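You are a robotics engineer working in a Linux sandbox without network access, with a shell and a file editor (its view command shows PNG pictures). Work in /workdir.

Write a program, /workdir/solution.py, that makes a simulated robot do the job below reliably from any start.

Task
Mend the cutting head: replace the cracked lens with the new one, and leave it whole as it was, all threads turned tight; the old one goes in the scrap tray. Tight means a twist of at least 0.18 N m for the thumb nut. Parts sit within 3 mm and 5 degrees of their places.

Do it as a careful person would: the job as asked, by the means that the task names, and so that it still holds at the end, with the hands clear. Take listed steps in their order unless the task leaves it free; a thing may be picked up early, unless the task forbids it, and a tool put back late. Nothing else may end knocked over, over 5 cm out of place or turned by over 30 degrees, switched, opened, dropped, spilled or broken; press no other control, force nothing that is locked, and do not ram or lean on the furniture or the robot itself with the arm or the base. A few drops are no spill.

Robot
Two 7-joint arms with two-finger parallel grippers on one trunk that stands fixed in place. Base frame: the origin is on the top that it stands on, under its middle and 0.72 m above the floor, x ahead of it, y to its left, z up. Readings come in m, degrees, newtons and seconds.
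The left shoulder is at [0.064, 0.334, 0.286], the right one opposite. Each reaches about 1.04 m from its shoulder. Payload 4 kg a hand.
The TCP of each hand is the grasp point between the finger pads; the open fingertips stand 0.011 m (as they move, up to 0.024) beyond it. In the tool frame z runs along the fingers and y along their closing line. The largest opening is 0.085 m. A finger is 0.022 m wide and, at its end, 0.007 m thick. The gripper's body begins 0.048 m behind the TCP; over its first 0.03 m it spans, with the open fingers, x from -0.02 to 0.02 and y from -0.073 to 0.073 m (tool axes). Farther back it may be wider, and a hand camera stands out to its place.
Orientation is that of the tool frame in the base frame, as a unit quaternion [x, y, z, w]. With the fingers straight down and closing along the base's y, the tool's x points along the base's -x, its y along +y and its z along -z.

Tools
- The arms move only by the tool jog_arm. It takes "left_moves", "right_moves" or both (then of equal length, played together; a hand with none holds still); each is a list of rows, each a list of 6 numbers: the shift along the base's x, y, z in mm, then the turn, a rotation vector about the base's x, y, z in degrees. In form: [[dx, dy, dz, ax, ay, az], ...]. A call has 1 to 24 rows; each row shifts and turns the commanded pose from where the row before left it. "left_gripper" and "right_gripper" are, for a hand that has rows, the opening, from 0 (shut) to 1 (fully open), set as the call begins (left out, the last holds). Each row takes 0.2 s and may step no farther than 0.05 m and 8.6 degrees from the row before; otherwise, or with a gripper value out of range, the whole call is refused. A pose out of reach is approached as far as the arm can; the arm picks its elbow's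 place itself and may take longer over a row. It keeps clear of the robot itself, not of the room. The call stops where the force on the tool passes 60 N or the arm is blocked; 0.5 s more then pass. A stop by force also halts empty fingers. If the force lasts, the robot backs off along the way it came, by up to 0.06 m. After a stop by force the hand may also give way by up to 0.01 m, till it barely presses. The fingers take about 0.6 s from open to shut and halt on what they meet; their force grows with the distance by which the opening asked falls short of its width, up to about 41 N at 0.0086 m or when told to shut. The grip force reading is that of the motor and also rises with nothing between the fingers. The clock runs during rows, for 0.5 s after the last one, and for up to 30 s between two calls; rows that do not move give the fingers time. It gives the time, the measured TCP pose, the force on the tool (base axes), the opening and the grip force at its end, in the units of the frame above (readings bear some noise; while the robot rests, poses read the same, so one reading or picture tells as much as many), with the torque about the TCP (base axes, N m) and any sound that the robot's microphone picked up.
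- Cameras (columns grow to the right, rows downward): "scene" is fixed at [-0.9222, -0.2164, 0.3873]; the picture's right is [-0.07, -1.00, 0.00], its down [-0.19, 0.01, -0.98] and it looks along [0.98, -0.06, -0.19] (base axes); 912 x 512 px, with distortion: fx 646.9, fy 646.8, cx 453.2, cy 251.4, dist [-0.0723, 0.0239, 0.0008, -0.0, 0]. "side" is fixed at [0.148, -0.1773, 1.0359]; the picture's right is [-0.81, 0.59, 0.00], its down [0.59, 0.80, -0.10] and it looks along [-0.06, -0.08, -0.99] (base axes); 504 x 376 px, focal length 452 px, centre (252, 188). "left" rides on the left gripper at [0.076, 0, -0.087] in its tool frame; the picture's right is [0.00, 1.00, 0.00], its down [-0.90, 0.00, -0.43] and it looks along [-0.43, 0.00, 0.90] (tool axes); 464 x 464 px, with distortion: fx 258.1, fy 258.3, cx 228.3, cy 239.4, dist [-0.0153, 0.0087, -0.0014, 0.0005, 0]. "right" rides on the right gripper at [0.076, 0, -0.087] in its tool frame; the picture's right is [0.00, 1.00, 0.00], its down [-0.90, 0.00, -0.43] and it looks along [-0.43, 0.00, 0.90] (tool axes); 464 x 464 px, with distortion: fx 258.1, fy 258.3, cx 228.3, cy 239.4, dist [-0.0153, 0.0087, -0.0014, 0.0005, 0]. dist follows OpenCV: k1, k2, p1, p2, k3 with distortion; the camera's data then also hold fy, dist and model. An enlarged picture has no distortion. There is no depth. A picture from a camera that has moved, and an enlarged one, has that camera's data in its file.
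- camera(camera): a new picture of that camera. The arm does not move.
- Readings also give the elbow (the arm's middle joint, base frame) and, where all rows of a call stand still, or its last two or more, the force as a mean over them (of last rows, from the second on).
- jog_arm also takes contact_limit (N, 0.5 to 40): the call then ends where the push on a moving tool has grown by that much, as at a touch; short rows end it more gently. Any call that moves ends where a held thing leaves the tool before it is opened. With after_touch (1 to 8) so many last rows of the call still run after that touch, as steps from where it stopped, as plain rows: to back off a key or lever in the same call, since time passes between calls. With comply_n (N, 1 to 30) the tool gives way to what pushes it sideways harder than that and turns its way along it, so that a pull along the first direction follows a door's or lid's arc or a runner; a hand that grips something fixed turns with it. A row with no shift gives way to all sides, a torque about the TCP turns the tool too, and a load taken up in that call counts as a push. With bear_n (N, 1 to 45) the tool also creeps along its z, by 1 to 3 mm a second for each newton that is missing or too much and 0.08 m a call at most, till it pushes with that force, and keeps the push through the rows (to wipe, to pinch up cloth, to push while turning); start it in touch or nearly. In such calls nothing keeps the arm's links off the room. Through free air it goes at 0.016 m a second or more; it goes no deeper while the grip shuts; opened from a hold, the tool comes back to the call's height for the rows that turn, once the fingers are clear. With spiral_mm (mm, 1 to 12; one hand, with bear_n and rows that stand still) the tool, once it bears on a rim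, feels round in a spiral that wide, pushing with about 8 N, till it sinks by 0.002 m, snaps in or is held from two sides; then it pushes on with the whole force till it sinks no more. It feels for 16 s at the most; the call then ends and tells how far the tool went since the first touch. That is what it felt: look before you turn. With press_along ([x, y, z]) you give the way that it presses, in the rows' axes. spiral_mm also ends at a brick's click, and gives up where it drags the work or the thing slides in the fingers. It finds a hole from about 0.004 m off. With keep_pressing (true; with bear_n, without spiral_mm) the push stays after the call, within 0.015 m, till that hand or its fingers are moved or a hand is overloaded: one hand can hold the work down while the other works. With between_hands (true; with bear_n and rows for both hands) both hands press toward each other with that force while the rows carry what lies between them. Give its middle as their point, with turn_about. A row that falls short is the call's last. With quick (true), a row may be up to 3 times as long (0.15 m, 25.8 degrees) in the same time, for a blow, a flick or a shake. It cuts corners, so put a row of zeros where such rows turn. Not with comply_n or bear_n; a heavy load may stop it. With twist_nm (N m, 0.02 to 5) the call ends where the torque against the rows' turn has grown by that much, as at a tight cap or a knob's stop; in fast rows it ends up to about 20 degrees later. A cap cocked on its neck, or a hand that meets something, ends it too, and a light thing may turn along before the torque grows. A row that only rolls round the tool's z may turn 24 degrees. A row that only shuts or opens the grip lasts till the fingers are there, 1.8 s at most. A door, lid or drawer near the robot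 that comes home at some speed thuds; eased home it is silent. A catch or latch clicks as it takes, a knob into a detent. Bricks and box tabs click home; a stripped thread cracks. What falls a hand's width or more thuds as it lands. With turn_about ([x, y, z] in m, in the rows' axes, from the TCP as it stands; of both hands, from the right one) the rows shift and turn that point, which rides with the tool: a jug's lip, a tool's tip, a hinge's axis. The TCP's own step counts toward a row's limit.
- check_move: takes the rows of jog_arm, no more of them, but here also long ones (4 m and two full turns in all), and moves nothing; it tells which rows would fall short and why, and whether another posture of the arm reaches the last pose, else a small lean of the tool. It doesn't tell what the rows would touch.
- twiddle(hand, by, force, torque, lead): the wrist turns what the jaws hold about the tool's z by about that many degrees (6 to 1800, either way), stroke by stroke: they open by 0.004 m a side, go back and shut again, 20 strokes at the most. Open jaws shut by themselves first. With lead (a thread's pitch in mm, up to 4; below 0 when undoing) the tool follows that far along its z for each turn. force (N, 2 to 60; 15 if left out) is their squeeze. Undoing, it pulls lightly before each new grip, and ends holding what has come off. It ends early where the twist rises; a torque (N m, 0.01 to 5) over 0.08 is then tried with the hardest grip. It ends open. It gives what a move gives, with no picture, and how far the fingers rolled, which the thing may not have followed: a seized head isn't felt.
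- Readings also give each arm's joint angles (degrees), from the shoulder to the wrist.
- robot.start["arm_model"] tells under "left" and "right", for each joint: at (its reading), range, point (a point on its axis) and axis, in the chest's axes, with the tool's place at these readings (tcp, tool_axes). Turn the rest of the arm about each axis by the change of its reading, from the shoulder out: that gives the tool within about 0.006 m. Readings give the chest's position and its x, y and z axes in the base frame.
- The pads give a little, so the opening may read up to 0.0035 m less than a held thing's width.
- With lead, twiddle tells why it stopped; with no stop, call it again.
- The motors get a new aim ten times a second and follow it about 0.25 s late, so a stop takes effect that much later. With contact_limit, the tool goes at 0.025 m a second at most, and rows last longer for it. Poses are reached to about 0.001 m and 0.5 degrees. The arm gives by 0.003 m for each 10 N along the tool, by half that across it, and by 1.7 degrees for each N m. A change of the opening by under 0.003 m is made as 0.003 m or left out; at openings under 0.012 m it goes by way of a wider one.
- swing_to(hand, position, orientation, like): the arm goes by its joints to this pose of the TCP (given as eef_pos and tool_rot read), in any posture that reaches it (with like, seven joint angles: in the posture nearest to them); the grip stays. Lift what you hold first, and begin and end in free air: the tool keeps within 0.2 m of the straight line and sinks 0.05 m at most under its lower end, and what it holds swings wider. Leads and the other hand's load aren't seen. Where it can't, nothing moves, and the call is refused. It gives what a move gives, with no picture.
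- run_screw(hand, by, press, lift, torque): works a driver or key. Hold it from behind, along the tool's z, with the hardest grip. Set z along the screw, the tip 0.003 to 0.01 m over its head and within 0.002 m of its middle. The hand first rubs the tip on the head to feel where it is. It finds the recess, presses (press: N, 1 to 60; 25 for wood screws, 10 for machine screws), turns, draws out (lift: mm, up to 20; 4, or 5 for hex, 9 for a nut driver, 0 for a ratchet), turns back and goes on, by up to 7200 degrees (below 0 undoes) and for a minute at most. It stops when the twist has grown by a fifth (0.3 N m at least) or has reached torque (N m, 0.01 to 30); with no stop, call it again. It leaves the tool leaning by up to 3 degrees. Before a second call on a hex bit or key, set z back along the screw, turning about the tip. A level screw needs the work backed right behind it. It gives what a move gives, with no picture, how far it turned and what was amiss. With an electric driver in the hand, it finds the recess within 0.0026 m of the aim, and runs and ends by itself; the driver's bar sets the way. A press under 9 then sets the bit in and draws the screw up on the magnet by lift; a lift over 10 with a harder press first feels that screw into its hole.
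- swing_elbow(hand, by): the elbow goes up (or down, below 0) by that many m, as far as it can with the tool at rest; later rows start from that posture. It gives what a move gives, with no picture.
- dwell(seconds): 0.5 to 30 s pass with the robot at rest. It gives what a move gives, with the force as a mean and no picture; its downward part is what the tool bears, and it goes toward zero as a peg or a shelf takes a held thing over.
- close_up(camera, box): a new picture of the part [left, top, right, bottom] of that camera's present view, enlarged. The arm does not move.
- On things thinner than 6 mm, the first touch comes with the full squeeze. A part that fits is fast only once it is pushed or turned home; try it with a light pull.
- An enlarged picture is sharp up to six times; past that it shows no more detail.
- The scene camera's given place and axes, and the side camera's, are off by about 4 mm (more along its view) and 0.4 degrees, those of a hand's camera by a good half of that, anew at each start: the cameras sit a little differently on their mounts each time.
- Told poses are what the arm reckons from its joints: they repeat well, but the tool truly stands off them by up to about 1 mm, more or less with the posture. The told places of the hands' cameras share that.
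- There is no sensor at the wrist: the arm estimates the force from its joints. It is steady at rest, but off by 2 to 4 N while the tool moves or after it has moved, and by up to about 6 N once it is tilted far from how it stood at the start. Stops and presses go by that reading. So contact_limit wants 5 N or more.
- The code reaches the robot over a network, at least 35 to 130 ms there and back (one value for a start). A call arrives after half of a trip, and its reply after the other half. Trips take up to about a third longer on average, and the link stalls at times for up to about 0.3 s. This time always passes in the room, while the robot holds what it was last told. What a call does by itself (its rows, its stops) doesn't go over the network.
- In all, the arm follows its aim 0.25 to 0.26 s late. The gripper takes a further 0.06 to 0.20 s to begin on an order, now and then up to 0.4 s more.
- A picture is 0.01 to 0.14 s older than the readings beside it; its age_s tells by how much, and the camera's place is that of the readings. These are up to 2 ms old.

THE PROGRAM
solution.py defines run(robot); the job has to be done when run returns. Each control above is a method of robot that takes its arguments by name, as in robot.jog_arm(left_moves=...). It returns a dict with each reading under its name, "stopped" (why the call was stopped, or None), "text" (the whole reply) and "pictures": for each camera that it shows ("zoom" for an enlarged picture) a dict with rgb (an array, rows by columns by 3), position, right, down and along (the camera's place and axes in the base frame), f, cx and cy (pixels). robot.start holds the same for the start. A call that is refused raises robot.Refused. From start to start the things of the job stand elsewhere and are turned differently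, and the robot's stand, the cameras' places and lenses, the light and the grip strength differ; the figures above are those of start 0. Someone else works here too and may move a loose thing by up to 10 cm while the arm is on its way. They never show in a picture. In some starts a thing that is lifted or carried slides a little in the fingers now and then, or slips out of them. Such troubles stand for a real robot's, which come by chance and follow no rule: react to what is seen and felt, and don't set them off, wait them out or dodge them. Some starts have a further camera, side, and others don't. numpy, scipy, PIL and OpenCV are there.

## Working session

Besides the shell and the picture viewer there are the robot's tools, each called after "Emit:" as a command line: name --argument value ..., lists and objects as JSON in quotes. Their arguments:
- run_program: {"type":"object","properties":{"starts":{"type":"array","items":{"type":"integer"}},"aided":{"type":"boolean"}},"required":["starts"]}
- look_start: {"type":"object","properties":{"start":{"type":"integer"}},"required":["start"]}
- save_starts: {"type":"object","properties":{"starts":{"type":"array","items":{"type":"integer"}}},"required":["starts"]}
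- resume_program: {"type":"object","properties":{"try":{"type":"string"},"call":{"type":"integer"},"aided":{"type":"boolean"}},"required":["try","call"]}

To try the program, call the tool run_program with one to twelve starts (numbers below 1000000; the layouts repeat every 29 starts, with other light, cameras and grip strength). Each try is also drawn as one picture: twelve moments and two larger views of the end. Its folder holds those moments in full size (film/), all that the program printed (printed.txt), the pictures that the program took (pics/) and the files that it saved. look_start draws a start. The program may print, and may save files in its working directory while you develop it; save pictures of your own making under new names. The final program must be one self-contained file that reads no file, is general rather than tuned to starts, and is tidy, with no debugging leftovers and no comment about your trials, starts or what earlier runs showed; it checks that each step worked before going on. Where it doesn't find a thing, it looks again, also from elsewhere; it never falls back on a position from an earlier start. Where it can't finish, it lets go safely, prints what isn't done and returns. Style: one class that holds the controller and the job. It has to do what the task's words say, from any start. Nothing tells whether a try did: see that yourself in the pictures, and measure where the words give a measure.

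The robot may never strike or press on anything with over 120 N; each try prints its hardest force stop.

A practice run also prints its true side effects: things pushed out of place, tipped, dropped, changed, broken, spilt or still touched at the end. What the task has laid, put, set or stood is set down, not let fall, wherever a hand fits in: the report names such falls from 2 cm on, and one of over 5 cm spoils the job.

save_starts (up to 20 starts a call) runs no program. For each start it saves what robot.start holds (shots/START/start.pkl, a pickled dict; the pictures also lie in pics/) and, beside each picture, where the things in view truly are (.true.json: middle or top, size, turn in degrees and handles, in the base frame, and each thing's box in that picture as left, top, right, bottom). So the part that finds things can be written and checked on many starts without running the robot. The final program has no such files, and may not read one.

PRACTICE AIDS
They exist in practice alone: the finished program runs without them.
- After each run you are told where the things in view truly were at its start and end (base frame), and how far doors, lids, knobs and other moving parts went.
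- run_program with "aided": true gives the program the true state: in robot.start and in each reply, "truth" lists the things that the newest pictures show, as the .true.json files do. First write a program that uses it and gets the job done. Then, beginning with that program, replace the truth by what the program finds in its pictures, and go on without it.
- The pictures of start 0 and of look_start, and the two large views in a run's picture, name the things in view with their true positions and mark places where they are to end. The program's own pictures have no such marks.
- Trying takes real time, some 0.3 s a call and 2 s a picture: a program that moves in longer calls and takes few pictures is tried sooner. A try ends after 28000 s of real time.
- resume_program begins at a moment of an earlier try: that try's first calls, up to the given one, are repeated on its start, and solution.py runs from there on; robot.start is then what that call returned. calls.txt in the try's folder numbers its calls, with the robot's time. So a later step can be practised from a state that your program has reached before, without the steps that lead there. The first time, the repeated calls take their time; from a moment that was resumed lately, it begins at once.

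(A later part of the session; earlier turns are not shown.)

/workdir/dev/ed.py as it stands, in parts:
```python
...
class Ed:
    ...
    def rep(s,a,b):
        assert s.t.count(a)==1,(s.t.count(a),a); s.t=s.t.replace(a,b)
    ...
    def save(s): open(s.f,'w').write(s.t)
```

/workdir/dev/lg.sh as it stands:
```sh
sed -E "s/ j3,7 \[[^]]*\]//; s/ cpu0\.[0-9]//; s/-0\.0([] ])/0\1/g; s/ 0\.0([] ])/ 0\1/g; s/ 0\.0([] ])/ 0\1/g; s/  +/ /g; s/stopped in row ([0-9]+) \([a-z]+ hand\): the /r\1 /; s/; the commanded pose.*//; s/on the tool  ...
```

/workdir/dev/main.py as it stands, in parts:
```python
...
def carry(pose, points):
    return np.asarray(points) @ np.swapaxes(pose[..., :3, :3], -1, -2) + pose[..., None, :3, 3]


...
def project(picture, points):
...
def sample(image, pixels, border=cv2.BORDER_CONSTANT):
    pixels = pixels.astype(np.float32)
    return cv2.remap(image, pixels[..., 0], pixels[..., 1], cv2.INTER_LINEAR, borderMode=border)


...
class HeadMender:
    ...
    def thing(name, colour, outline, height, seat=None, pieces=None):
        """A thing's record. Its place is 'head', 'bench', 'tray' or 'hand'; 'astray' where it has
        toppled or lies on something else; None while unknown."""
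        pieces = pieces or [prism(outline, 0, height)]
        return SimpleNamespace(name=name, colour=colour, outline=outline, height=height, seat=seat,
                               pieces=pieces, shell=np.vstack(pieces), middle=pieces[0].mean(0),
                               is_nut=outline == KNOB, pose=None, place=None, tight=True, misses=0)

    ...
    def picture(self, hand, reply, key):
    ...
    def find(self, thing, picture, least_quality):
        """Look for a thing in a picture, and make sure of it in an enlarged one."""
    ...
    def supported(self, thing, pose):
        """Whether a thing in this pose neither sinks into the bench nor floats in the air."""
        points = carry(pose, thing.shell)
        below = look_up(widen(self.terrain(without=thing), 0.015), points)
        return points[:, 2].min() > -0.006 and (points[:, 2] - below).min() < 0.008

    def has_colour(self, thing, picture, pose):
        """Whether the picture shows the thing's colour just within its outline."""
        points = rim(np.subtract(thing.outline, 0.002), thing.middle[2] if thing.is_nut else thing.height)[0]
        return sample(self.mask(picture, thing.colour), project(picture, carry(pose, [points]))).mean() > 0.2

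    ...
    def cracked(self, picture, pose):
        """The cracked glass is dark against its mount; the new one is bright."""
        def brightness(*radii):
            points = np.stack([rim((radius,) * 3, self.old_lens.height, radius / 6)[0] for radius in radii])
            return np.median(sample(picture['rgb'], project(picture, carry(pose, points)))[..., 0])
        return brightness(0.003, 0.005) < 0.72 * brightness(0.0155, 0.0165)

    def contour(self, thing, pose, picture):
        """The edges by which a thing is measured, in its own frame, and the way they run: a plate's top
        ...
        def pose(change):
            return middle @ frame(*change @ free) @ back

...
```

```bash
cd /workdir; sed -n 900,1345p dev/main.py
```

```text
        return False

    def note(self, thing, pose):
        """Record the pose in which a thing was seen, and what place that is."""
        thing.pose, points = pose, carry(pose, thing.shell)
        upright = pose[2, 2] > np.cos(np.radians(4))
        thing.place = 'bench' if upright and pose[2, 3] < 0.003 else 'astray'
        if thing.seat is not None and self.tray.place:
            x, y, z = carry(np.linalg.inv(self.tray.pose), points).T
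            if outside(TRAY, x, y).max() < 0.003 and z.max() < 0.04:
                thing.place = 'tray'
        if thing.seat is not None and self.head.place:
            seat = self.head.pose @ thing.seat
            x, y, z = pose[:3, 3] - seat[:3, 3]
            in_line = thing.is_nut or abs(pose[:3, 0] @ seat[:3, 1]) < 0.08
            if upright and in_line and np.hypot(x, y) < 0.006 and abs(z) < (0.01 if thing.is_nut else 0.003):
                thing.place, thing.pose = 'head', seat

    def search(self, thing):
        """Find a thing that is not where it was: look from here, then from all round, then with the
        other hand. A doubtful sighting counts only in the second round."""
        last = thing.pose[:3, 3] * (1, 1, 0)
        if thing.seat is not None and np.linalg.norm(last - self.head.pose[:3, 3]) < 0.06:
            thing.place, thing.pose = 'head', self.head.pose @ thing.seat
            if self.inspect(thing):
                return
        thing.place = None
        hands = (self.hand,) if self.held else (self.hand, OTHER[self.hand])
        for hand, least_quality in itertools.product(hands, (0.4,) if thing is self.tray else (0.63, 0.51)):
            self.take_turn(hand, self.head.pose)
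            views = [None, *self.views(last, 0.2, 0.06, 0.04), *self.views(last, 0.33, 0.08, 0.04),
                     *(self.station(hand, number) for number in range(len(STATIONS)))]
            for view in views:
                if (view is None or self.travel(view)) and self.find(thing, self.look(hand), least_quality):
                    return
                self.still_held()
        raise RuntimeError(f'the {thing.name} is nowhere to be seen')

    def views(self, point, height, ahead, spacing):
        """Up to three poses of the hand, turned far apart, that show a point ahead of the fingers."""
        shifts = spacing * np.arange(-4, 5)
        x, y, yaw = combinations(shifts, shifts, self.bearing(self.hand, point) + np.arange(-135, 136, 15))
        poses = frame(point[0] + x, point[1] + y, height, yaw)
        off = np.linalg.norm(carry(np.linalg.inv(poses), [point])[:, 0, :2] - (ahead, 0), axis=1)
        good = self.in_reach(self.hand, poses, 0.006) & (off < 4 * spacing)
        good[good] = self.clearance(poses[good], self.moving_points(), widen(self.terrain(), 0.02)) > 0.01
        if not good.any():
            return []
        low, high = yaw[good].min(), yaw[good].max()
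        middle, spread = (low + high) / 2, min((high - low) / 2, 80)
        return [poses[good][np.argmin(np.abs(yaw[good] - middle - turn) + 12 * off[good] / spacing)]
                for turn in (spread, 0, -spread)]

    def inspect(self, thing):
        """Check in an enlarged picture that a thing is about where it should be, and note just where."""
        picture = self.zoom(self.hand, carry(thing.pose, thing.shell))
        pose, quality = self.locate(thing, picture, [thing.pose])
        thing.place = None
        if quality > (0.25 if thing is self.tray else 0.5):
            self.note(thing, pose)
        return thing.place is not None

    def in_place(self, thing, tolerance):
        before = carry(thing.pose, thing.shell)
        return self.inspect(thing) and np.abs(carry(thing.pose, thing.shell) - before).max() < tolerance

    def locate(self, thing, picture, guesses):
        """The best fit of a thing that rests as one of the guesses does, and its quality. A part that
        fits badly so may lie at another slant."""
        fits = []
        for guess in guesses:
            grounded = carry(guess, thing.shell)[:, 2].min() < 0.016
            height_known = grounded and (picture['hand'] in self.camera_error or thing.outline != PLATE)
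            freedom = (0.005, 0.005, 0 if height_known else 0.005, 10, 0, 0)
            pose, quality = self.fit(thing, picture, guess, freedom, level=True)
            fits.append((frame(z=grounded * (guess[2, 3] - pose[2, 3])) @ pose, quality, grounded))
        level, level_quality, grounded = max(fits, key=lambda fit: fit[1])
        best, best_quality = level, level_quality
        slants = ((0, 0), (15, 0), (-15, 0), (0, 20), (0, -20)) if thing.seat is not None and self.hand else ()
        for pitch, roll in slants:
            if best_quality > (0.78 if thing.is_nut else 0.85):
                break
            guess = level @ frame(*thing.middle, 0, pitch, roll) @ frame(*-thing.middle)
            pose, quality = self.fit(thing, picture, guess, (0.02, 0.02, 0.02, 20, 20, 20))
            heights = carry(pose, thing.shell)[:, 2]
            raised = (heights - carry(level, thing.shell)[:, 2]).max() > 0.004 or thing.is_nut or not grounded
            if quality > max(best_quality, level_quality + 0.12, 0.62) and raised and self.supported(thing, pose):
                best, best_quality = frame(z=max(-heights.min(), 0)) @ pose, quality
        return best, best_quality * (self.supported(thing, best) and self.has_colour(thing, picture, best))

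    def supported(self, thing, pose):
        """Whether a thing in this pose neither sinks into the bench nor floats in the air."""
        points = carry(pose, thing.shell)
        below = look_up(widen(self.terrain(without=thing), 0.015), points)
        return points[:, 2].min() > -0.006 and (points[:, 2] - below).min() < 0.008

    def has_colour(self, thing, picture, pose):
        """Whether the picture shows the thing's colour just within its outline."""
        points = rim(np.subtract(thing.outline, 0.002), thing.middle[2] if thing.is_nut else thing.height)[0]
        return sample(self.mask(picture, thing.colour), project(picture, carry(pose, [points]))).mean() > 0.2

    def measure_head(self):
        """Look at the head's top plate from three sides. That gives its pose as this arm reckons it,
        and how far the camera sits off its told place."""
        plates = [part for part in self.parts if part.place == 'head' and not part.is_nut]
        if not plates:
            return
        plate = plates[-1]
        rows, seen, yaws = [], [], []
        for view in self.views(plate.pose[:3, 3], 0.175, 0.02, 0.015):
            if self.travel(view):
                self.look(self.hand)
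                picture = self.zoom(self.hand, carry(plate.pose, plate.shell))
                pose, quality = max((self.fit(plate, picture, plate.pose @ frame(x), (0.005, 0.005, 0.005, 4, 0, 0))
                                     for x in (0, -0.005, 0.005)), key=lambda fit: fit[1])
                if quality > 0.5:
                    rows.append(np.c_[np.eye(3)[:, :2], -picture['hand_axes']])
                    seen.append(pose[:3, 3] - plate.seat[:3, 3])
                    yaws.append(state_of(np.linalg.inv(self.head.pose) @ pose)[3])
        if len(rows) < 2:
            raise RuntimeError('the head could not be measured')
        rows.append(0.1 * np.eye(5)[2:])
        answer = np.linalg.lstsq(np.vstack(rows), np.concatenate(seen + [np.zeros(3)]), rcond=None)[0]
        self.camera_error[self.hand] = self.camera_error.get(self.hand, 0) + answer[2:]
        self.head.pose = frame(*answer[:2], 0, state_of(self.head.pose)[3] + np.median(yaws))
        self.head_measured_by = self.hand
        for part in self.parts:
            if part.place == 'head':
                part.pose = self.head.pose @ part.seat

    def measure_grasp(self, part):
        """See how the part really lies between the fingers; it may have slid."""
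        hand = frame(*self.measured(self.hand))
        expected = hand @ np.linalg.inv(self.planned_grasp)
        picture = self.zoom(self.hand, carry(expected, part.shell))
        tries = [(expected, (0.003, 0.001, 0.0003, 1, 0, 0))]
        tries += [(expected @ frame(x, 0, z, 0, pitch), (0.005, 0.001, 0.005, 1, 8, 0))
                  for x, z, pitch in itertools.product((0, -0.006, 0.006), (0, -0.005), (0, -10, 10))]
        best = 0.3
        for guess, freedom in tries:
            pose, quality = self.fit(part, picture, guess, freedom)
            slide = np.linalg.norm(carry(pose, [part.middle]) - carry(expected, [part.middle]))
            if quality > best + 0.08 and slide < 0.012:
                best, self.grasp = quality, np.linalg.inv(pose) @ hand
            if best > (0.6 if part.is_nut else 0.7):
                return

    def cracked(self, picture, pose):
        """The cracked glass is dark against its mount; the new one is bright."""
        def brightness(*radii):
            points = np.stack([rim((radius,) * 3, self.old_lens.height, radius / 6)[0] for radius in radii])
            return np.median(sample(picture['rgb'], project(picture, carry(pose, points)))[..., 0])
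        return brightness(0.003, 0.005) < 0.72 * brightness(0.0155, 0.0165)

    def contour(self, thing, pose, picture):
        """The edges by which a thing is measured, in its own frame, and the way they run: a plate's top
        face with its holes and cone, or the silhouette of a nut or the tray."""
        if thing.outline != PLATE:
            points, ways = silhouette(picture, pose, thing.pieces)
            if thing is self.held:
                aside = np.abs(carry(np.linalg.inv(self.grasp), points)[:, 1])
                return points[aside < aside.max() - 0.0023], ways[aside < aside.max() - 0.0023]
            return points, ways
        circles = [(CONE, 0)] if thing.colour == 'silver' else []
        if thing is not self.head and thing.place != 'head':
            circles += [(HOLE, STUD), (HOLE, -STUD)]
        edges = [rim(PLATE, thing.height)]
        for circle, x in circles:
            points, normals = rim(circle, thing.height, circle[0] / 3)
            edges.append((points + (x, 0, 0), -normals))
        points, normals = map(np.vstack, zip(*edges))
        return points, np.cross((0, 0, 1), normals)

    def fit(self, thing, picture, guess, freedom, level=False):
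        """Move a thing's contour onto the edges in a picture. `freedom` tells how far each of its six
        coordinates may be off, in its own axes or in level ones. Gives the pose and the share of the
        contour that lies on edges."""
        plate = thing.outline == PLATE
        image = picture['rgb'] if plate else cv2.GaussianBlur(self.mask(picture, thing.colour), (0, 0), 1.5)
        scale = picture['f'] / np.linalg.norm(carry(guess, [(0, 0, thing.height)]) - picture['position'])
        middle = frame(*carry(guess, [thing.middle])[0]) if level else guess @ frame(*thing.middle)
        back = np.linalg.inv(middle) @ guess
        spins = thing.is_nut and abs(back[2, 2]) > 0.99
        freedom = np.multiply(freedom, (1, 1, 1, not spins, 1, 1))
        free = np.diag(freedom)[np.flatnonzero(freedom)]
        change = np.zeros(len(free))

        def pose(change):
            return middle @ frame(*change @ free) @ back

        def pixels(change, offset=0):
            return project(picture, carry(pose(change), points + offset))

        def misses(change):
            return ((pixels(change) - edges) * across).sum(1)[found] / scale

        for reach in (0.007, 0.004, 0.002, 0.001):
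            points, ways = self.contour(thing, pose(change), picture)
            along = pixels(change, 1e-4 * ways) - pixels(change)
            along /= np.linalg.norm(along, axis=1, keepdims=True) + 1e-12
            across = along[:, ::-1] * (-1, 1)
            edges, found = self.edges(image, pixels(change), along, across, max(4.0, reach * scale))
            change = least_squares(lambda change: np.r_[misses(change) * 5 / reach, 0.3 * change], change,
                                   loss='cauchy', max_nfev=12).x
        tolerance = max(0.0003 if plate else 0.0007, 1.5 / scale) * (2 if thing is self.tray else 1)
        return pose(change), (np.abs(misses(change)) < tolerance).sum() / len(points)

    @staticmethod
    def edges(image, pixels, along, across, reach):
        """From inside each contour point outward: the first strong change of colour, and whether there is one."""
        steps = np.arange(-reach, reach + 0.01, 0.5)
        probes = pixels[:, None] + steps[:, None] * across[:, None]
        profile = sum(sample(image, probes + k * along[:, None], cv2.BORDER_REPLICATE) for k in (-1, 0, 1)) / 3
        slope = np.linalg.norm(gaussian_filter1d(np.atleast_3d(profile), 1.6, axis=1, order=1, mode='nearest'), axis=2)
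        before, here, after = slope[:, :-2], slope[:, 1:-1], slope[:, 2:]
        peaks = (here >= before) & (here > after) & (here > np.maximum(0.016, 0.45 * slope.max(1, keepdims=True)))
        first = np.arange(len(pixels)), peaks.argmax(1)
        curve = np.minimum(before[first] - 2 * here[first] + after[first], -1e-9)
        offset = steps[first[1] + 1] + np.clip(0.25 * (before[first] - after[first]) / curve, -0.5, 0.5)
        return pixels + offset[:, None] * across, peaks.any(1)

    # ---------------------------------------------------------------- gripping

    def grip(self, opening):
        self.drive([self.aim[self.hand]], **{self.hand + '_gripper': opening / FULL_OPENING})

    def take_hold(self, part):
        self.grip(0)
        self.held = part
        return self.holding()

    def release(self, opening=OPENING):
        self.held = None
        self.grip(opening)

    def holding(self):
        """Whether the opening is as wide as the part that should be in it."""
        part = self.held
        widths = (2 * KNOB[0], 2 * SHANK[0], part.height) if part.is_nut else (2 * PLATE[1],)
        return any(abs(self.reading[self.hand + '_width'] - width) < 0.0035 for width in widths)

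    def still_held(self):
        """Tells whether the part is still in the fingers; if not, it is noted as lost near the hand."""
        if self.held and not self.holding():
            self.held.place, self.held.pose = None, self.held_pose()
            self.release()
        return self.held is not None

    def held_pose(self):
        return frame(*self.measured(self.hand)) @ np.linalg.inv(self.grasp)

    def moving_points(self):
        if self.held is None:
            return self.hand_points
        return np.vstack([self.hand_points, carry(np.linalg.inv(self.grasp), self.held.shell)])

    # ---------------------------------------------------------------- moving

    def measured(self, hand):
        """The hand's state, its yaw counted the way in which the last joint is wound."""
        pose = frame(*self.reading[hand + '_eef_pos'])
        pose[:3, :3] = Rotation.from_quat(self.reading[hand + '_tool_rot']).as_matrix() * (1, -1, -1)
        state = state_of(pose)
        wound = self.bearing(hand, state) - SIDE[hand] * self.reading[hand + '_joint angles'][6]
        state[3] = wound + wrap(state[3] - wound)
        return state

    def unwound(self, pose):
        """The state of a pose, with the yaw that the working hand can turn to."""
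        state = state_of(pose)
        state[3] = self.bearing(self.hand, pose[:3, 3] + WRIST * pose[:3, 2]) + self.wrist_turn(self.hand, pose)
        return state

    @staticmethod
    def station(hand, number):
        x, y, yaw = STATIONS[number]
        return frame(x, SIDE[hand] * y, STATION_HEIGHT, SIDE[hand] * yaw)

    def rows(self, hand, states):
        poses = frame(*np.vstack([self.aim[hand], states]).T)
        turns = Rotation.from_matrix(poses[1:, :3, :3] @ np.swapaxes(poses[:-1, :3, :3], 1, 2))
        return np.c_[1000 * np.diff(poses[:, :3, 3], axis=0), turns.as_rotvec(degrees=True)].tolist()

    def move_both(self, goals):
        count = max(len(line(self.aim[hand], goal, 0.03, 8.4)) for hand, goal in goals.items())
        paths = {hand: self.rows(hand, np.linspace(self.aim[hand], goal, count + 1)[1:]) for hand, goal in goals.items()}
        for first in range(0, count, 24):
            moves = {hand + '_moves': rows[first:first + 24] for hand, rows in paths.items()}
            self.reading.update(self.robot.jog_arm(**moves))
            if self.reading['stopped']:
                raise RuntimeError('an arm was stopped while looking round')
        self.aim = {hand: self.measured(hand) for hand in SIDE}

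    def drive(self, states, **options):
        """Send the working hand through the states, one row each. Tells whether it was not stopped.
        A hand that has lost its part stays where it is till it lets go."""
        hand = self.hand
        for first in range(0, len(states), 24):
            if self.held and not self.holding():
                return False
            part = np.array(states[first:first + 24])
            self.reading.update(self.robot.jog_arm(**{hand + '_moves': self.rows(hand, part)}, **options))
            if 'out of reach' in self.reading['text']:
                self.aim[hand] = self.measured(hand)
                return False
            if self.reading['stopped']:
                way = np.vstack([np.linspace(a, b, 20) for a, b in zip([self.aim[hand], *part], part)])
                self.aim[hand] = way[np.linalg.norm((way - self.measured(hand)) * np.repeat((1000, 1), 3), axis=1).argmin()]
                return False
            self.aim[hand] = part[-1]
        return True

    def resync(self):
        """In free air: draw the reckoned aim toward where the hand really stands."""
        self.aim[self.hand] = self.aim[self.hand] + 0.7 * (self.measured(self.hand) - self.aim[self.hand])

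    def glide(self, pose):
        self.drive(line(self.aim[self.hand], self.unwound(pose), 0.012, 6))
        self.resync()

    def rise(self, height):
        start = self.aim[self.hand]
        self.drive(line(start, start + (0, 0, height, 0, 0, 0), 0.008, 6))
        self.resync()

    def align(self, pose, tolerance=0.0004):
        for _ in range(3):
            error = np.abs(self.measured(self.hand) - self.unwound(pose))
            if np.hypot(*error[:2]) < tolerance and error[2] < 0.0012 and error[3:].max() < 1500 * tolerance:
                return
            self.glide(pose)

    def lower(self, pose, step, force=7):
        """Go down to a pose, but stop at a touch. Gives the height that is left."""
        goal = self.unwound(pose)
        left = np.inf
        for _ in range(4):
            free = self.drive(line(self.aim[self.hand], goal, step, 6), contact_limit=force)
            before, left = left, self.measured(self.hand)[2] - goal[2]
            if free or left < 0.002 or before - left < 0.0007 or self.held and not self.holding():
                break
        return left

    def first_short(self, states):
        """The first of the states that the robot says it would not reach, or None."""
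        text = self.robot.check_move(**{self.hand + '_moves': self.rows(self.hand, states[:24])})['text']
        if 'fall short' not in text:
            return None
        return int(re.search(r'fall short\D*(\d+)', text).group(1)) - 1

    def travel(self, goal, then=None):
        """Go to a pose by up to three straight legs that keep clear of everything, provided that the
        pose `then` is in reach from there. Tells whether there was such a way."""
        self.raise_elbow()
        start, end = self.aim[self.hand], self.unwound(goal)
        places = [middle + shift for middle in (start[:2], end[:2], (start[:2] + end[:2]) / 2)
                  for shift in ((0, 0), *rim((0.07,) * 3, spacing=1)[0][:, :2])]
        nodes = np.array([start, end] + [(*place, z, *turn) for place in places for turn in (start[3:], end[3:])
                                         for z in (max(start[2], end[2]), 0.2, 0.345)])
        costs = cdist(*[nodes * np.repeat((1, 0.001), 3)] * 2) + 0.03 * (1 - np.eye(len(nodes)))
        weighed = np.eye(len(nodes), dtype=bool)
        points, tight = self.moving_points(), self.terrain()
        roomy = np.maximum(widen(tight, 0.012), widen(tight * (tight > 0.13) * (tight < POST), 0.035)) + 0.008
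        refusals = 0
        while refusals < 8:
            totals = costs[0][:, None] + costs + costs[:, 1]
            route = (0, *np.unravel_index(totals.argmin(), totals.shape), 1)
            legs = [leg for leg in zip(route, route[1:]) if leg[0] != leg[1]]
            if np.isinf(totals.min()):
                break
            leg = next((leg for leg in (legs[-1], *legs) if not weighed[leg]), None)
            if leg:
                costs[leg] += self.toll(*nodes[list(leg)], points, tight, roomy)
                weighed[leg] = True
                continue
            checks = [np.linspace(*nodes[list(leg)], 7)[1:] for leg in legs]
            short = self.first_short(np.vstack(checks + ([] if then is None else [self.unwound(then)])))
            if short is None:
                return self.follow([nodes[leg[1]] for leg in legs])
            if short >= 6 * len(legs):
                break
            costs[legs[short // 6]] = np.inf
            refusals += 1
        return False

    def toll(self, start, end, points, tight, roomy):
        """What a leg costs beyond its length: a little where it is cramped, all where it is blocked."""
        poses = frame(*line(start, end, 0.012, 6).T)
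        if not self.in_reach(self.hand, poses).all():
            return np.inf
        if np.allclose(start[[0, 1, 3]], end[[0, 1, 3]]) and end[2] > start[2]:
            return 0
        cramped = poses[self.clearance(poses, points, roomy) < 0]
        return np.inf if (self.clearance(cramped, points, tight) < 0.003).any() else 0.04 * len(cramped)

    def follow(self, corners):
        states = []
        for start, end in zip([self.aim[self.hand], *corners], corners):
            states += [*line(start, end, 0.02 if self.held else 0.03, 8), end]
        if not self.drive(states[:-1]) and self.reading['stopped'] and (self.held is None or self.holding()):
            raise RuntimeError('the arm met something on its way')
        self.resync()
        return True

    def raise_elbow(self):
        """The elbow sinks sideways as the hand rolls to and fro; bring it back up."""
        if abs(self.reading[self.hand + '_joint angles'][2]) > 55:
            self.reading.update(self.robot.swing_elbow(hand=self.hand, by=0.2))

    def take_turn(self, hand, work):
        """Make this hand the working one. The other arm folds back, leaning away from the work."""
        idle = OTHER[hand]
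        facing = np.clip(-SIDE[idle] * self.bearing(idle, work[:3, 3]), -25, 40)
        near = np.linalg.norm(work[:2, 3] - self.shoulder[idle][:2]) < 0.18
        if hand == self.hand and not (near and abs(facing - self.folded[idle]) > 10):
            return
        if self.hand and not self.travel(self.station(self.hand, 0)):
            raise RuntimeError('the arm finds no way back')
        joints = (FOLDED + (facing, 0, 0, 0, 0, 0, 0)).tolist()
        self.swing(idle, self.forward(idle, joints), joints)
        self.folded[idle] = facing
        if self.folded.pop(hand, None) is not None:
            self.swing(hand, self.station(hand, 0), self.rest[hand])
        self.hand = hand
        self.grip(OPENING)

    def swing(self, hand, pose, joints):
        orientation = Rotation.from_matrix(pose[:3, :3] * (1, -1, -1)).as_quat()
        self.reading.update(self.robot.swing_to(hand=hand, position=pose[:3, 3].tolist(),
                                                orientation=orientation.tolist(), like=list(joints)))
        self.aim[hand] = self.measured(hand)
        if self.reading['stopped']:
            raise RuntimeError(f'the {hand} arm was stopped in its swing')

    def forward(self, hand, joints):
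        """The hand's pose at these joint angles."""
        model = self.robot.start['arm_model'][hand]
        pose = frame(*self.chest)
        for angle, rest, point, axis in zip(joints, model['at'], np.array(model['point']), np.array(model['axis'])):
            turn = np.eye(4)
            turn[:3, :3] = Rotation.from_rotvec(axis * (angle - rest), degrees=True).as_matrix()
            pose = pose @ frame(*point) @ turn @ frame(*-point)
        tool = frame(*model['tcp'])
        tool[:3, :3] = np.transpose(model['tool_axes']) * (1, -1, -1)
        return pose @ tool
```

```bash
cd /workdir; tail -5 dev/main.py; cat dev/t11.py; echo ------; cat dev/t10.py; echo -----; cat dev/ed.py; echo ----; cat dev/tail.py; echo ----; cat dev/t7.py; cat dev/sum.sh; ls dev; ls runs | tail -40
```

```text
        return pose @ tool


def run(robot):
    HeadMender(robot).mend()
from t8 import *
D=[]
for d in sorted(glob.glob('../runs/01[456]_*')):
    run=d.split('/')[-1]; log=open(d+'/log.txt').read(); P=pics(run); L=int(run.split('start')[1])%29
    r=Fake(L); m=M.HeadMender(r); g=re.search(r'measure_head \[(.*?)\] cam \[(.*?)\]',log); m.hand='left'
    m.camera_error['left']=np.array(g.group(2).split(),float)/1e3
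    r.set('left',P[1]); m.look('left')
    for g in re.finditer(r'> (locate) p(\d+) \w+ thumb nut \[(.*?)\] q([\d.]+) TRUE \[(.*?)\]',log):
        if float(g.group(4))<0.25 or not re.search(r'pic %s left'%g.group(2),log): continue
        pose=M.frame(*np.array(g.group(3).split(),float)/[1e3,1e3,1e3,1,1,1]); r.set('left',P[int(g.group(2))]); z=m.picture('left',dict(pictures={'zoom':r.cur['left']}),'zoom')
        z['position']=r.cur['left']['position']*1.0
        hs=np.array(re.findall(r'\ds l \S+ \[(.*?)\]',log[:g.start()])[-1].split(),float)/[1e3,1e3,1e3,1,1,1]; H=M.frame(*hs); z['position']+=H[:3,:3]@m.camera_error['left']
        true=np.linalg.norm(M.carry(pose,[(0,0,.0175)])[0,:2]*1e3-np.array(g.group(5).split(),float))<7
        D.append((true,float(g.group(4)),m,z,pose,run+':'+g.group(2)))
def contrast(m,z,pose,off,ratio):
    pts,ways=m.contour(m.nuts[0],pose,z); px=M.project(z,M.carry(pose,pts)); al=M.project(z,M.carry(pose,pts+1e-4*ways))-px; al/=np.linalg.norm(al,axis=1,keepdims=True); ac=al[:,::-1]*(-1,1)
    sc=z['f']/np.linalg.norm(pose[:3,3]-z['position'])
    i,o=M.sample(z['hsv'][...,2],px+np.array([-1,1])[:,None,None]*off*sc*ac)
    return (o>ratio*i).mean()
T=np.array([d[0] for d in D]); q=np.array([d[1] for d in D]); print(T.sum(),(~T).sum(),'edge',np.sort(q[T])[:10],np.sort(q[~T])[-5:])
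for off in (.0008,.0012,.002):
  for ratio in (1.2,1.35,1.5):
    c=np.array([contrast(*d[2:5],off,ratio) for d in D]); a=(c+q)/2
    print(off,ratio,np.sort(c[T])[:6].round(2),np.sort(c[~T])[-4:].round(2),'avg',np.sort(a[T])[:6].round(2),np.sort(a[~T])[-4:].round(2))
------
from t8 import *
om=M.HeadMender.mask
def variant(thr,sig):
    def mask(s,p,c):
        if c!='black' or thr is None: return om(s,p,c)
        g=cv2.GaussianBlur(p['rgb']@np.float32((-.5,1,-.5)),(0,0),sig)
        return (p['hsv'][...,2]<0.3).astype(np.float32)*(g<thr)
    return mask
D=[]
for d in sorted(glob.glob('../runs/01[45]_*')):
    run=d.split('/')[-1]; log=open(d+'/log.txt').read(); P=pics(run); L=int(run.split('start')[1])%29
    r=Fake(L); m=M.HeadMender(r); g=re.search(r'measure_head \[(.*?)\] cam \[(.*?)\]',log); m.hand='left'
    m.camera_error['left']=np.array(g.group(2).split(),float)/1e3
    r.set('left',P[1]); m.look('left')
    for g in re.finditer(r'> (locate|fit) p(\d+) \w+ thumb nut \[(.*?)\] q([\d.]+)',log):
        if float(g.group(4))<0.58 or not re.search(r'pic %s left'%g.group(2),log): continue
        pose=M.frame(*np.array(g.group(3).split(),float)/[1e3,1e3,1e3,1,1,1]); r.set('left',P[int(g.group(2))]); z=m.picture('left',dict(pictures={'zoom':r.cur['left']}),'zoom')
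        z['position']=r.cur['left']['position']*1.0
        hs=np.array(re.findall(r'\ds l \S+ \[(.*?)\]',log[:g.start()])[-1].split(),float)/[1e3,1e3,1e3,1,1,1]; H=M.frame(*hs); z['position']+=H[:3,:3]@m.camera_error['left']
        kind=('lying' if abs(pose[2,2])<.9 else 'stand') if g.group(1)=='locate' else 'held' if 'measure_grasp' in log[g.end():g.end()+130] else 'seat'
        D.append((kind,m,z,pose,H))
for thr,sig in ():
    M.HeadMender.mask=variant(thr,sig); R={}
    for kind,m,z,pose,H in D:
        n=m.nuts[0]; m.held=n if kind=='held' else None; m.grasp=np.linalg.inv(pose)@H
        p,q=m.fit(n,z,pose,(0.003,0.001,0.0003,1,0,0)) if kind=='held' else m.fit(n,z,pose,(.0002,.0002,.004,0,0,0)) if kind=='seat' else m.fit(n,z,pose,(.005,.005,0,10,0,0),level=True)
        R.setdefault(kind,[]).append((q,np.linalg.norm(p[:3,3]-pose[:3,3])*1e3))
    print(thr,sig,' | '.join('%s n%d q%s d%.1f'%(k,len(v),np.percentile(np.array(v)[:,0],[0,10,50]).round(2),np.percentile(np.array(v)[:,1],90)) for k,v in R.items()))
M.HeadMender.mask=om
v=[M.sample(m.mask(z,'black'),M.project(z,M.carry(pose,[(m.nuts[0].shell-m.nuts[0].middle)*(0.6,0.6,0.8)+m.nuts[0].middle]))).mean() for kind,m,z,pose,H in D if kind!='held']
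print(np.sort(v)[:12].round(2))
-----
import re
class Ed:
    def __init__(s,f='/workdir/dev/main.py'): s.f=f; s.t=open(f).read()
    def rep(s,a,b):
        assert s.t.count(a)==1,(s.t.count(a),a); s.t=s.t.replace(a,b)
    def fn(s,name,new):
        m=re.search(r'^(    @staticmethod\n)?    def %s\(.*?(?=^    def |^    @|^    # ----|^\n^def )'%name,s.t,re.S|re.M); assert m,name
        s.t=s.t[:m.start()]+(new.strip('\n')+'\n\n' if new else '')+s.t[m.end():]
    def save(s): open(s.f,'w').write(s.t)
----


# ======================= development harness
import sys, time, traceback
def _fmt(a,n=1): return '['+' '.join(('%.'+str(n)+'f')%v for v in np.ravel(a))+']'
def _st(s): return _fmt(np.asarray(s)*[1e3,1e3,1e3,1,1,1])
class _Log:
    def __init__(s,robot): s._r=robot; s.start=robot.start; s.Refused=robot.Refused; s.n=0; s.p=0; s.m=None; s.truth={}
    def __getattr__(s,name):
        def call(**k):
            s.n+=1
            try: r=getattr(s._r,name)(**k)
            except s.Refused as e: print('#%d REFUSED'%s.n,name,k if name!='jog_arm' else '',e); raise
            h=k.get('hand') or k.get('camera') or ('left' if 'left_moves' in k else 'right')
            who='<'.join([f.name for f in traceback.extract_stack()[-2::-1] if f.name not in('drive','w','call')][:2])
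            ex=' '.join(l for l in r['text'].split('\n') if not l.startswith(("left_","right_","chest","clock","left joints","right joints")))
            if name=='check_move':
                if 'every row' not in r['text']: print('#%d check(%s) %d rows:'%(s.n,who,len(k[h+'_moves'])),ex[:330])
            elif name in('camera','close_up'):
                s.truth=r.get('truth',[]); s.p+=1; print('#%d pic %d'%(s.n,s.p),h,who)
            else:
                if s.m: s.m.reading.update(r)
                o={a:b for a,b in k.items() if 'moves' not in a and a not in('hand','position','orientation','like')}
                print('#%d %.0fs %s %s'%(s.n,r['clock'],h[0],who),_st(s.m.measured(h)),'F',_fmt(r[h+'_force']),'T%.2f'%r[h+'_ft_torque'][2],'w%.1f'%(r[h+'_width']*1e3),'j3,7',_fmt(np.array(r[h+'_joint angles'])[[2,6]],0),'STOP' if r['stopped'] else '',ex[:200])
            return r
        return call
def _wrap(name,show):
    f=getattr(HeadMender,name)
    def w(s,*a,**k):
        t=time.process_time(); r=f(s,*a,**k); txt=show(s,r,*a)
        if txt is not None: print('   >',name,txt,'cpu%.1f'%(time.process_time()-t))
        return r
    setattr(HeadMender,name,w)
def _tr(s,th,pose):
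    n='thumb nut' if th.is_nut else 'nozzle block' if th is s.head else th.name
    c=[t for t in s.robot.truth if t['name']==n]
    if not c: return ''
    t=min(c,key=lambda t:np.linalg.norm(t['centre'][:2]-pose[:2,3]))
    return 'TRUE %s z%.0f yaw%d tilt%d'%(_fmt(np.array(t['centre'][:2])*1e3,0),t['foot_top_z'][0]*1e3,t['yaw'],t['tilt'])
_wrap('fit',lambda s,r,th,p,g,f:None if any(x.name=='locate' for x in traceback.extract_stack()) or (th is s.held and f[4]) else 'p%d %s %s q%.2f d%s %s'%(s.robot.p,th.name,_st(state_of(r[0])),r[1],_st(state_of(np.linalg.inv(g)@r[0])),_tr(s,th,r[0])))
_wrap('locate',lambda s,r,th,p,g:'p%d %s %s q%.2f %s'%(s.robot.p,th.name,_st(state_of(r[0])),r[1],_tr(s,th,r[0]@frame(0,0,th.height/2))))
_wrap('measure_grasp',lambda s,r,p:'%s'%_st(state_of(s.grasp)))
_wrap('approach',lambda s,r,p,pl:'%s -> %s via %s grasp %s'%(p.name,pl,r,_st(state_of(s.grasp))))
_wrap('pick',lambda s,r,p:'%s %s'%(p.name,r))
_wrap('put',lambda s,r,p,pl:'%s %s now %s'%(p.name,pl,p.place))
_wrap('search',lambda s,r,p:'%s'%p.name)
_wrap('screw',lambda s,r,*a:'%s idle %.2f'%(r,np.mean(s.idle_twists[s.hand])))
_wrap('travel',lambda s,r,g,*a:None if r else 'FAILED '+_st(state_of(g)))
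_wrap('measure_head',lambda s,r:'%s cam %s'%(_st(state_of(s.head.pose)),_fmt(s.camera_error[s.hand]*1e3)))
def _map(m,name):
    h=m.terrain(); im=cv2.applyColorMap((np.sqrt(np.clip(h/0.3,0,1))*255).astype(np.uint8),cv2.COLORMAP_JET); im[(m.bench==0)&(h==0)]=60
    cv2.imwrite(name,im[::-1,::-1])
_wrap('choose_hand',lambda s,r:_map(s,'map0.png'))
def run(robot):
    out=sys.stdout; sys.stdout=open('log.txt','w',buffering=1)
    L=_Log(robot); m=L.m=HeadMender(L)
    try: m.mend(); _map(m,'map1.png')
    except Exception: print(traceback.format_exc()); print(traceback.format_exc()[-300:],file=out)
    sys.stdout=out; m.report()
----
from t4 import *
from multiprocessing import Pool
S=lambda p:(M.state_of(p)*[1e3,1e3,1e3,1,1,1]).round().astype(int).tolist()
def step(m,part,place):
    for stop in dict.fromkeys((place,'bench')):
        for hand in (m.hand,M.OTHER[m.hand]):
            o=next(m.options(part,hand,stop),None)
            if o:
                g=m.goals(part,hand,o[0],stop)[0]; m.note(part,g); m.hand=hand
                return '%s %s g%s -> %s %s'%(part.name[:6],hand[0],S(o[0])[::4],part.place,S(g@o[0])[:2]+S(g@o[0])[3:5])
    return part.name+' FAIL'
def job(run):
    r,m,fs=setup(run); t0=time.time(); out=[run]
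    for p in (*m.nuts,*m.covers[::-1]): out.append(step(m,p,'bench'))
    out.append(step(m,m.old_lens,'tray')); out.append(step(m,m.new_lens,'head'))
    return ' | '.join(out).replace(', ',',').replace(' -> bench','')+' %.0fs'%(time.time()-t0)
if __name__=='__main__':
  with Pool(2) as P:
    for o in P.map(job,[d.split('/')[-1] for d in sorted(glob.glob('../runs/014_*'))]): print(o)
for d in /workdir/runs/$1_start*; do f=$d/log.txt; echo "${d##*_}: slips $(grep -c 'left the tool' $f) searches $(grep -c '> search' $f) checks $(grep -c 'check(' $f) nofly $(grep -c 'travel FAILED' $f) picks $(grep -c '> pick' $f) spiral $(grep -c 'l thread_on<\|r thread_on<' $f) swings $(grep -c 'swing<' $f) $(grep -h 'Stopped\|could not withdraw\|Traceback' $f)"; done
a.png
base.py
e_.py
ed.py
fake.py
kin.py
lg.sh
m0.png
m12.png
m18.png
m24.png
m6.png
main.py
main_013.py
main_014.py
main_015.py
main_016.py
masks.py
mk.sh
mont.py
pic.py
sum.sh
t.py
t1.py
t10.py
t11.py
t2.py
t3.py
t4.py
t5.py
t6.py
t7.py
t8.py
t9.py
t_.py
tail.py
tr.py
vis.py
013_start23
013_start27
013_start5
013_start9
014_start10
014_start12
014_start14
014_start15
014_start17
014_start2
014_start22
014_start24
014_start27
014_start6
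014_start7
014_start9
015_start14
015_start16
015_start17
015_start18
015_start19
015_start21
015_start22
015_start25
015_start26
015_start27
015_start3
015_start9
016_start116
016_start117
016_start118
016_start119
016_start120
016_start121
016_start122
016_start123
016_start124
016_start125
016_start126
016_start127
```

```bash
cd /workdir/dev; python3 t11.py 2>&1 | tail -12; cat t8.py; cat t9.py; cat t4.py; cat fake.py
```

```text
162 28 edge [0.35 0.51 0.54 0.54 0.62 0.64 0.64 0.68 0.68 0.7 ] [0.47 0.47 0.5  0.51 0.55]
0.0008 1.2 [0.34 0.38 0.62 0.69 0.74 0.75] [0.4  0.44 0.49 0.62] avg [0.36 0.61 0.62 0.67 0.67 0.7 ] [0.45 0.46 0.46 0.55]
0.0008 1.35 [0.32 0.33 0.56 0.65 0.71 0.71] [0.33 0.39 0.46 0.52] avg [0.33 0.59 0.61 0.62 0.66 0.69] [0.43 0.43 0.44 0.49]
0.0008 1.5 [0.24 0.29 0.51 0.6  0.62 0.69] [0.31 0.37 0.38 0.4 ] avg [0.3  0.57 0.58 0.6  0.64 0.67] [0.41 0.41 0.42 0.42]
0.0012 1.2 [0.39 0.42 0.7  0.76 0.82 0.83] [0.48 0.5  0.56 0.74] avg [0.39 0.64 0.69 0.69 0.69 0.73] [0.48 0.49 0.5  0.61]
0.0012 1.35 [0.37 0.38 0.66 0.75 0.77 0.79] [0.38 0.47 0.49 0.65] avg [0.36 0.63 0.66 0.67 0.69 0.73] [0.45 0.47 0.47 0.56]
0.0012 1.5 [0.33 0.36 0.62 0.74 0.77 0.79] [0.35 0.41 0.49 0.61] avg [0.34 0.62 0.66 0.67 0.68 0.72] [0.43 0.44 0.45 0.54]
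0.002 1.2 [0.44 0.65 0.86 0.89 0.92 0.92] [0.52 0.57 0.58 0.8 ] avg [0.5  0.69 0.72 0.73 0.73 0.76] [0.5  0.5  0.52 0.64]
0.002 1.35 [0.43 0.52 0.83 0.85 0.88 0.89] [0.51 0.56 0.57 0.74] avg [0.43 0.67 0.7  0.71 0.71 0.76] [0.47 0.49 0.51 0.61]
0.002 1.5 [0.4  0.45 0.83 0.85 0.87 0.88] [0.49 0.53 0.57 0.68] avg [0.4  0.67 0.7  0.7  0.71 0.76] [0.45 0.49 0.5  0.58]
from t4 import *
S=lambda p:(M.state_of(p)*[1e3,1e3,1e3,1,1,1]).round().astype(int).tolist()
def pics(run):
    fs=sorted(glob.glob('/workdir/runs/%s/pics/*.png'%run),key=lambda f:int(f.split('/')[-1].split('_')[0])); return [None]+[f for f in fs if '/000_' not in f]
if __name__=='__main__':
  r,m,fs=setup('014_start14')
  base=m.head.pose.copy()
  for dx,dy in ((0,0),(2,2),(3,3),(-2,-2),(-3,-3)):
    m.head.pose=M.frame(.177+dx/1e3,-.276+dy/1e3,0,135)
    print(dx,dy,[np.round(m.arc(n,'left',m.grasps(n)[0])) for n in m.nuts])
  for run,pairs in (('014_start27',[(16,17),(22,23)]),('014_start7',[(45,46),(50,51)]),('014_start9',[(46,47)])):
    r,m,fs=setup(run); P=pics(run); th=m.nuts[0]; th.place=None
    for a,b in pairs:
        r.set(m.hand,P[a]); wide=m.look(m.hand); spot=next(m.candidates(th,wide,0)); r.set(m.hand,P[b]); z=m.picture(m.hand,dict(pictures={'zoom':r.cur[m.hand]}),'zoom')
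        t0=time.time(); pose,q=m.locate(th,z,np.array(list(m.guesses(th,wide,spot)))); th.pose=pose; print(run,b,show(th),'q%.2f'%q,'%.1fs'%(time.time()-t0))
from t8 import *
# (run, thing index, wide pic, zoom pic)
C=[('015_start14',5,43,44),('015_start14',5,46,47),('015_start14',6,54,55),('014_start27',5,16,17),('014_start27',5,22,23),('014_start27',5,16,19),('014_start27',5,16,20),('014_start7',5,50,51),('014_start9',6,46,47)]
def go(run,k,a,b,floor=0,off=()):
    r,m,fs=setup(run); P=pics(run); th=m.parts[k]; th.place=None
    for o in off: m.parts[o].place=None
    r.set(m.hand,P[a]); wide=m.look(m.hand); r.set(m.hand,P[b]); z=m.picture(m.hand,dict(pictures={'zoom':r.cur[m.hand]}),'zoom')
    c=list(m.candidates(th,wide,floor))
    if not c: print(run,b,'no candidates'); return
    spot=min(c,key=lambda s:np.linalg.norm(M.project(z,M.carry(s,[th.middle]))-232))
    t0=time.time(); pose,q=m.locate(th,z,np.array(list(m.guesses(th,wide,spot)))); m.note(th,pose); print(run,b,show(th),'q%.2f'%q,'%.1fs'%(time.time()-t0))
if __name__=='__main__':
    for c in C: go(*c)
from fake import *
import re
of=M.HeadMender.locate
Q=[]
def loc(s,*a):
    r=of(s,*a); Q.append('%.2f'%r[1]); return r
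M.HeadMender.locate=loc
def setup(run):
    L=int(run.split('start')[1])%29
    r=Fake(L); m=M.HeadMender(r); T={t['name']:t for t in truth(L)}
    log=open('../runs/%s/log.txt'%run).read()
    fs=sorted([f for f in glob.glob('../runs/%s/pics/*.png'%run) if re.search('left|right',f) and '/000_' not in f],key=lambda f:int(f.split('/')[-1].split('_')[0]))
    for f in fs[:6]:
        hand=f.split('_')[-1][:-4]; r.set(hand,f); p=m.look(hand)
        for th in (m.head,m.new_lens,m.tray):
            if not th.place: m.find(th,p,0.4)
    g=re.search(r'measure_head \[(.*?)\] cam \[(.*?)\]',log); m.hand=m.fitter=fs[6].split('_')[-1][:-4]
    m.head.pose=M.frame(*np.array(g.group(1).split(),float)/[1e3,1e3,1e3,1,1,1]); m.camera_error[m.hand]=np.array(g.group(2).split(),float)/1e3
    for f in fs[6:9]: r.set(m.hand,f); m.look(m.hand)
    for part in (m.old_lens,*m.covers,*m.nuts): part.place,part.pose='head',m.head.pose@part.seat
    return r,m,fs
def show(th):
    return '%s mid %s axis %s'%(th.place,(M.carry(th.pose,[(0,0,th.height/2)])[0]*1e3).round(1),th.pose[:3,2].round(2))
if __name__=='__main__':
  for run in ('013_start2','013_start27','013_start9','013_start12','012_start24'):
    r,m,fs=setup(run); print(run,Q); th=m.nuts[0]
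    if run=='013_start2': m.nuts[1].place='bench'; m.nuts[1].pose=M.frame(.2,-.15)
    if run=='013_start12':
        th=m.covers[1]
        for p in (*m.nuts,m.covers[2]): p.place=None
    if run=='012_start24': th=m.covers[2]
    for f in fs[9:18]:
        th.place=None; r.set(m.hand,f); Q.clear(); t0=time.time(); ok=m.find(th,m.look(m.hand),0.55)
        print('  ',f[-12:],ok and show(th),*Q,'%.1fs'%(time.time()-t0))
    Q.clear()
import numpy as np, cv2, json, glob, pickle, time, sys
import main as M
from vis import load
from tr import truth,start
from scipy.spatial.transform import Rotation
np.set_printoptions(precision=3,suppress=True,linewidth=200)
class Fake:
    """serves stored wide pictures; zooms are crops"""
    Refused=KeyError
    def __init__(s,L): s.start=start(L); s.cur={}
    def set(s,hand,f): s.cur[hand]=load(f)
    def base(s,hand):
        p=s.cur[hand]; y=p['right']; z=0.902*p['along']-0.432*p['down']; x=np.cross(y,z); R=np.c_[x,y,z]
        return {hand+'_eef_pos':p['position']-R@[.076,0,-.087],hand+'_tool_rot':Rotation.from_matrix(R).as_quat(),hand+'_joint angles':[0]*7}
    def camera(s,camera): return dict(s.base(camera),pictures={camera:s.cur[camera]})
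    def close_up(s,camera,box):
        p=dict(s.cur[camera]); k=464/(box[2]-box[0])
        p['rgb']=cv2.warpAffine(p['rgb'],np.array([[k,0,-k*box[0]],[0,k,-k*box[1]]]),(464,464),flags=cv2.INTER_CUBIC)
        p['f']*=k;p['fy']*=k;p['cx']=(p['cx']-box[0])*k;p['cy']=(p['cy']-box[1])*k
        return dict(s.base(camera),pictures={'zoom':p})
```

```bash
cd /workdir/dev; cat > e_.py <<'EOF'
from ed import Ed
e=Ed()
e.rep("np.ceil(np.linalg.norm(change[3:]) / turn))","np.ceil(np.abs(change[3:]).sum() / turn))")
e.rep("""        return best, best_quality * (self.supported(thing, best) and self.has_colour(thing, picture, best))
""","""        if thing.is_nut:
            best_quality = (best_quality + self.contrast(thing, picture, best)) / 2
        return best, best_quality * (self.supported(thing, best) and self.has_colour(thing, picture, best))

    def contrast(self, nut, picture, pose):
        \"\"\"The share of a nut's contour that is sharply darker within than without, as a shadow's is not.\"\"\"
        points, ways = self.contour(nut, pose, picture)
        pixels = project(picture, carry(pose, points))
        along = project(picture, carry(pose, points + 1e-4 * ways)) - pixels
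        across = along[:, ::-1] * (-1, 1) / (np.linalg.norm(along, axis=1, keepdims=True) + 1e-12)
        across *= 0.0008 * picture['f'] / np.linalg.norm(pose[:3, 3] - picture['position'])
        within, without = sample(picture['hsv'][..., 2], np.stack([pixels - across, pixels + across]))
        return (without > 1.5 * within).mean()
""")
e.rep("""                if thing.colour == 'gold' and self.cracked(close, pose) != (thing is self.old_lens):
                    continue
""","""                if thing is self.new_lens and self.cracked(close, pose):
                    continue
                if thing is self.old_lens and least_quality >= SURE and not self.cracked(close, pose):
                    continue
""")
e.rep("""        \"\"\"Look for a thing in a picture, and make sure of it in an enlarged one.\"\"\"""",
"""        \"\"\"Look for a thing in a picture, and make sure of it in an enlarged one. The crack shows from
        one side only, so a lens without one may still pass for the old lens in a doubtful sighting.\"\"\"""")
e.rep("(0.4,) if thing is self.tray else (0.63, 0.51)):","(ROUGH,) if thing is self.tray else (SURE, DOUBTFUL)):")
e.rep("self.find(thing, picture, 0.4)","self.find(thing, picture, ROUGH)")
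e.rep("(0.25 if thing is self.tray else 0.5):","(0.25 if thing is self.tray else DOUBTFUL):")
e.rep("""
# The map of the bench.""","""SURE, DOUBTFUL, ROUGH = 0.6, 0.48, 0.4  # qualities of a sighting

# The map of the bench.""")
e.save()
EOF
python3 e_.py; sed -n 44,62p main.py; python3 t9.py; sh lg.sh ../runs/016_start119/log.txt | grep -n "REFUSED" -B6 | cut -c1-220
```

```text
OVER_STUDS, OVER_BENCH = 0.110, 0.055
LOOSE = ('bench', 'tray', 'astray')

# Colours, once the bench is balanced to BENCH_RGB: ranges of hue, saturation and value.
BENCH_RGB = np.array([0.33, 0.49, 0.42])
COLOURS = {
    'green': ((132, 172), (0.17, 0.6), (0.16, 0.85)),
    'gold': ((36, 64), (0.33, 1), (0.3, 9)),
    'red': ((-18, 14), (0.45, 1), (0.1, 9)),
    'blue': ((200, 238), (0.45, 1), (0.3, 9)),
    'copper': ((10, 38), (0.45, 1), (0.2, 9)),
    'silver': ((-30, 330), (0, 0.17), (0.42, 9)),
    'black': ((-30, 330), (0, 1), (0, 0.3)),
}
SURE, DOUBTFUL, ROUGH = 0.6, 0.48, 0.4  # qualities of a sighting

# The map of the bench.
CELL, CORNER, CELLS = 0.0025, np.array([-0.3, -0.9]), (480, 720)
COARSE = 4
015_start14 44 astray mid [ 187.9 -213.6   23.4] axis [-0.22 -0.19 -0.96] q0.81 2.0s
015_start14 47 astray mid [ 353.5 -350.4   10.9] axis [0.86 0.43 0.27] q0.74 2.1s
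015_start14 55 astray mid [ 207.2 -312.    12.7] axis [1.   0.05 0.  ] q0.27 2.2s
014_start27 17 astray mid [ 215.4 -150.    10.9] axis [0.87 0.42 0.27] q0.86 1.8s
014_start27 23 astray mid [ 214.5 -150.3   10.9] axis [0.86 0.43 0.27] q0.84 1.7s
014_start27 19 astray mid [ 201.4 -278.1   25.9] axis [0.88 0.38 0.27] q0.18 1.7s
014_start27 20 astray mid [ 178.3 -254.    25.9] axis [0.31 0.91 0.27] q0.21 2.3s
014_start7 51 astray mid [ 298.9 -129.8   10.9] axis [-0.46 -0.85  0.27] q1.00 2.2s
014_start9 47 astray mid [134.2 -77.6  17.5] axis [ 0.  0. -1.] q0.95 1.7s
580-#702 872s l lower<pick [196.9 -204.4 41.2 -31.1 -51.9 -31.1] F [-0.6 1.3 0.8] T0.30 w44.4 
581-#703 874s l grip<take_hold [196.9 -204.5 41.3 -31.1 -51.9 -31.1] F [-0.5 1.4 1.1] T0.31 w13.9 
582-#704 876s l rise<pick [196.9 -203.7 96.5 -31.1 -51.8 -31.1] F [0.4 1.2 0.5] T0.11 w13.9 
583- > pick second thumb nut True
584-#705 878s l raise_elbow<travel [197.2 -204.1 96.4 -31.2 -51.8 -30.9] F [1.3 1.5 -0.1] T-0.03 w13.9 left hand out of reach, approached as far as the arm can: row 1
585-#707 885s l follow<travel [102.7 -106.0 200.2 -139.4 26.7 -6.2] F [-0.6 -1.6 -0.3] T0.08 w13.9 
586:#708 REFUSED jog_arm row 3 steps farther than a row can; nothing moved
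```

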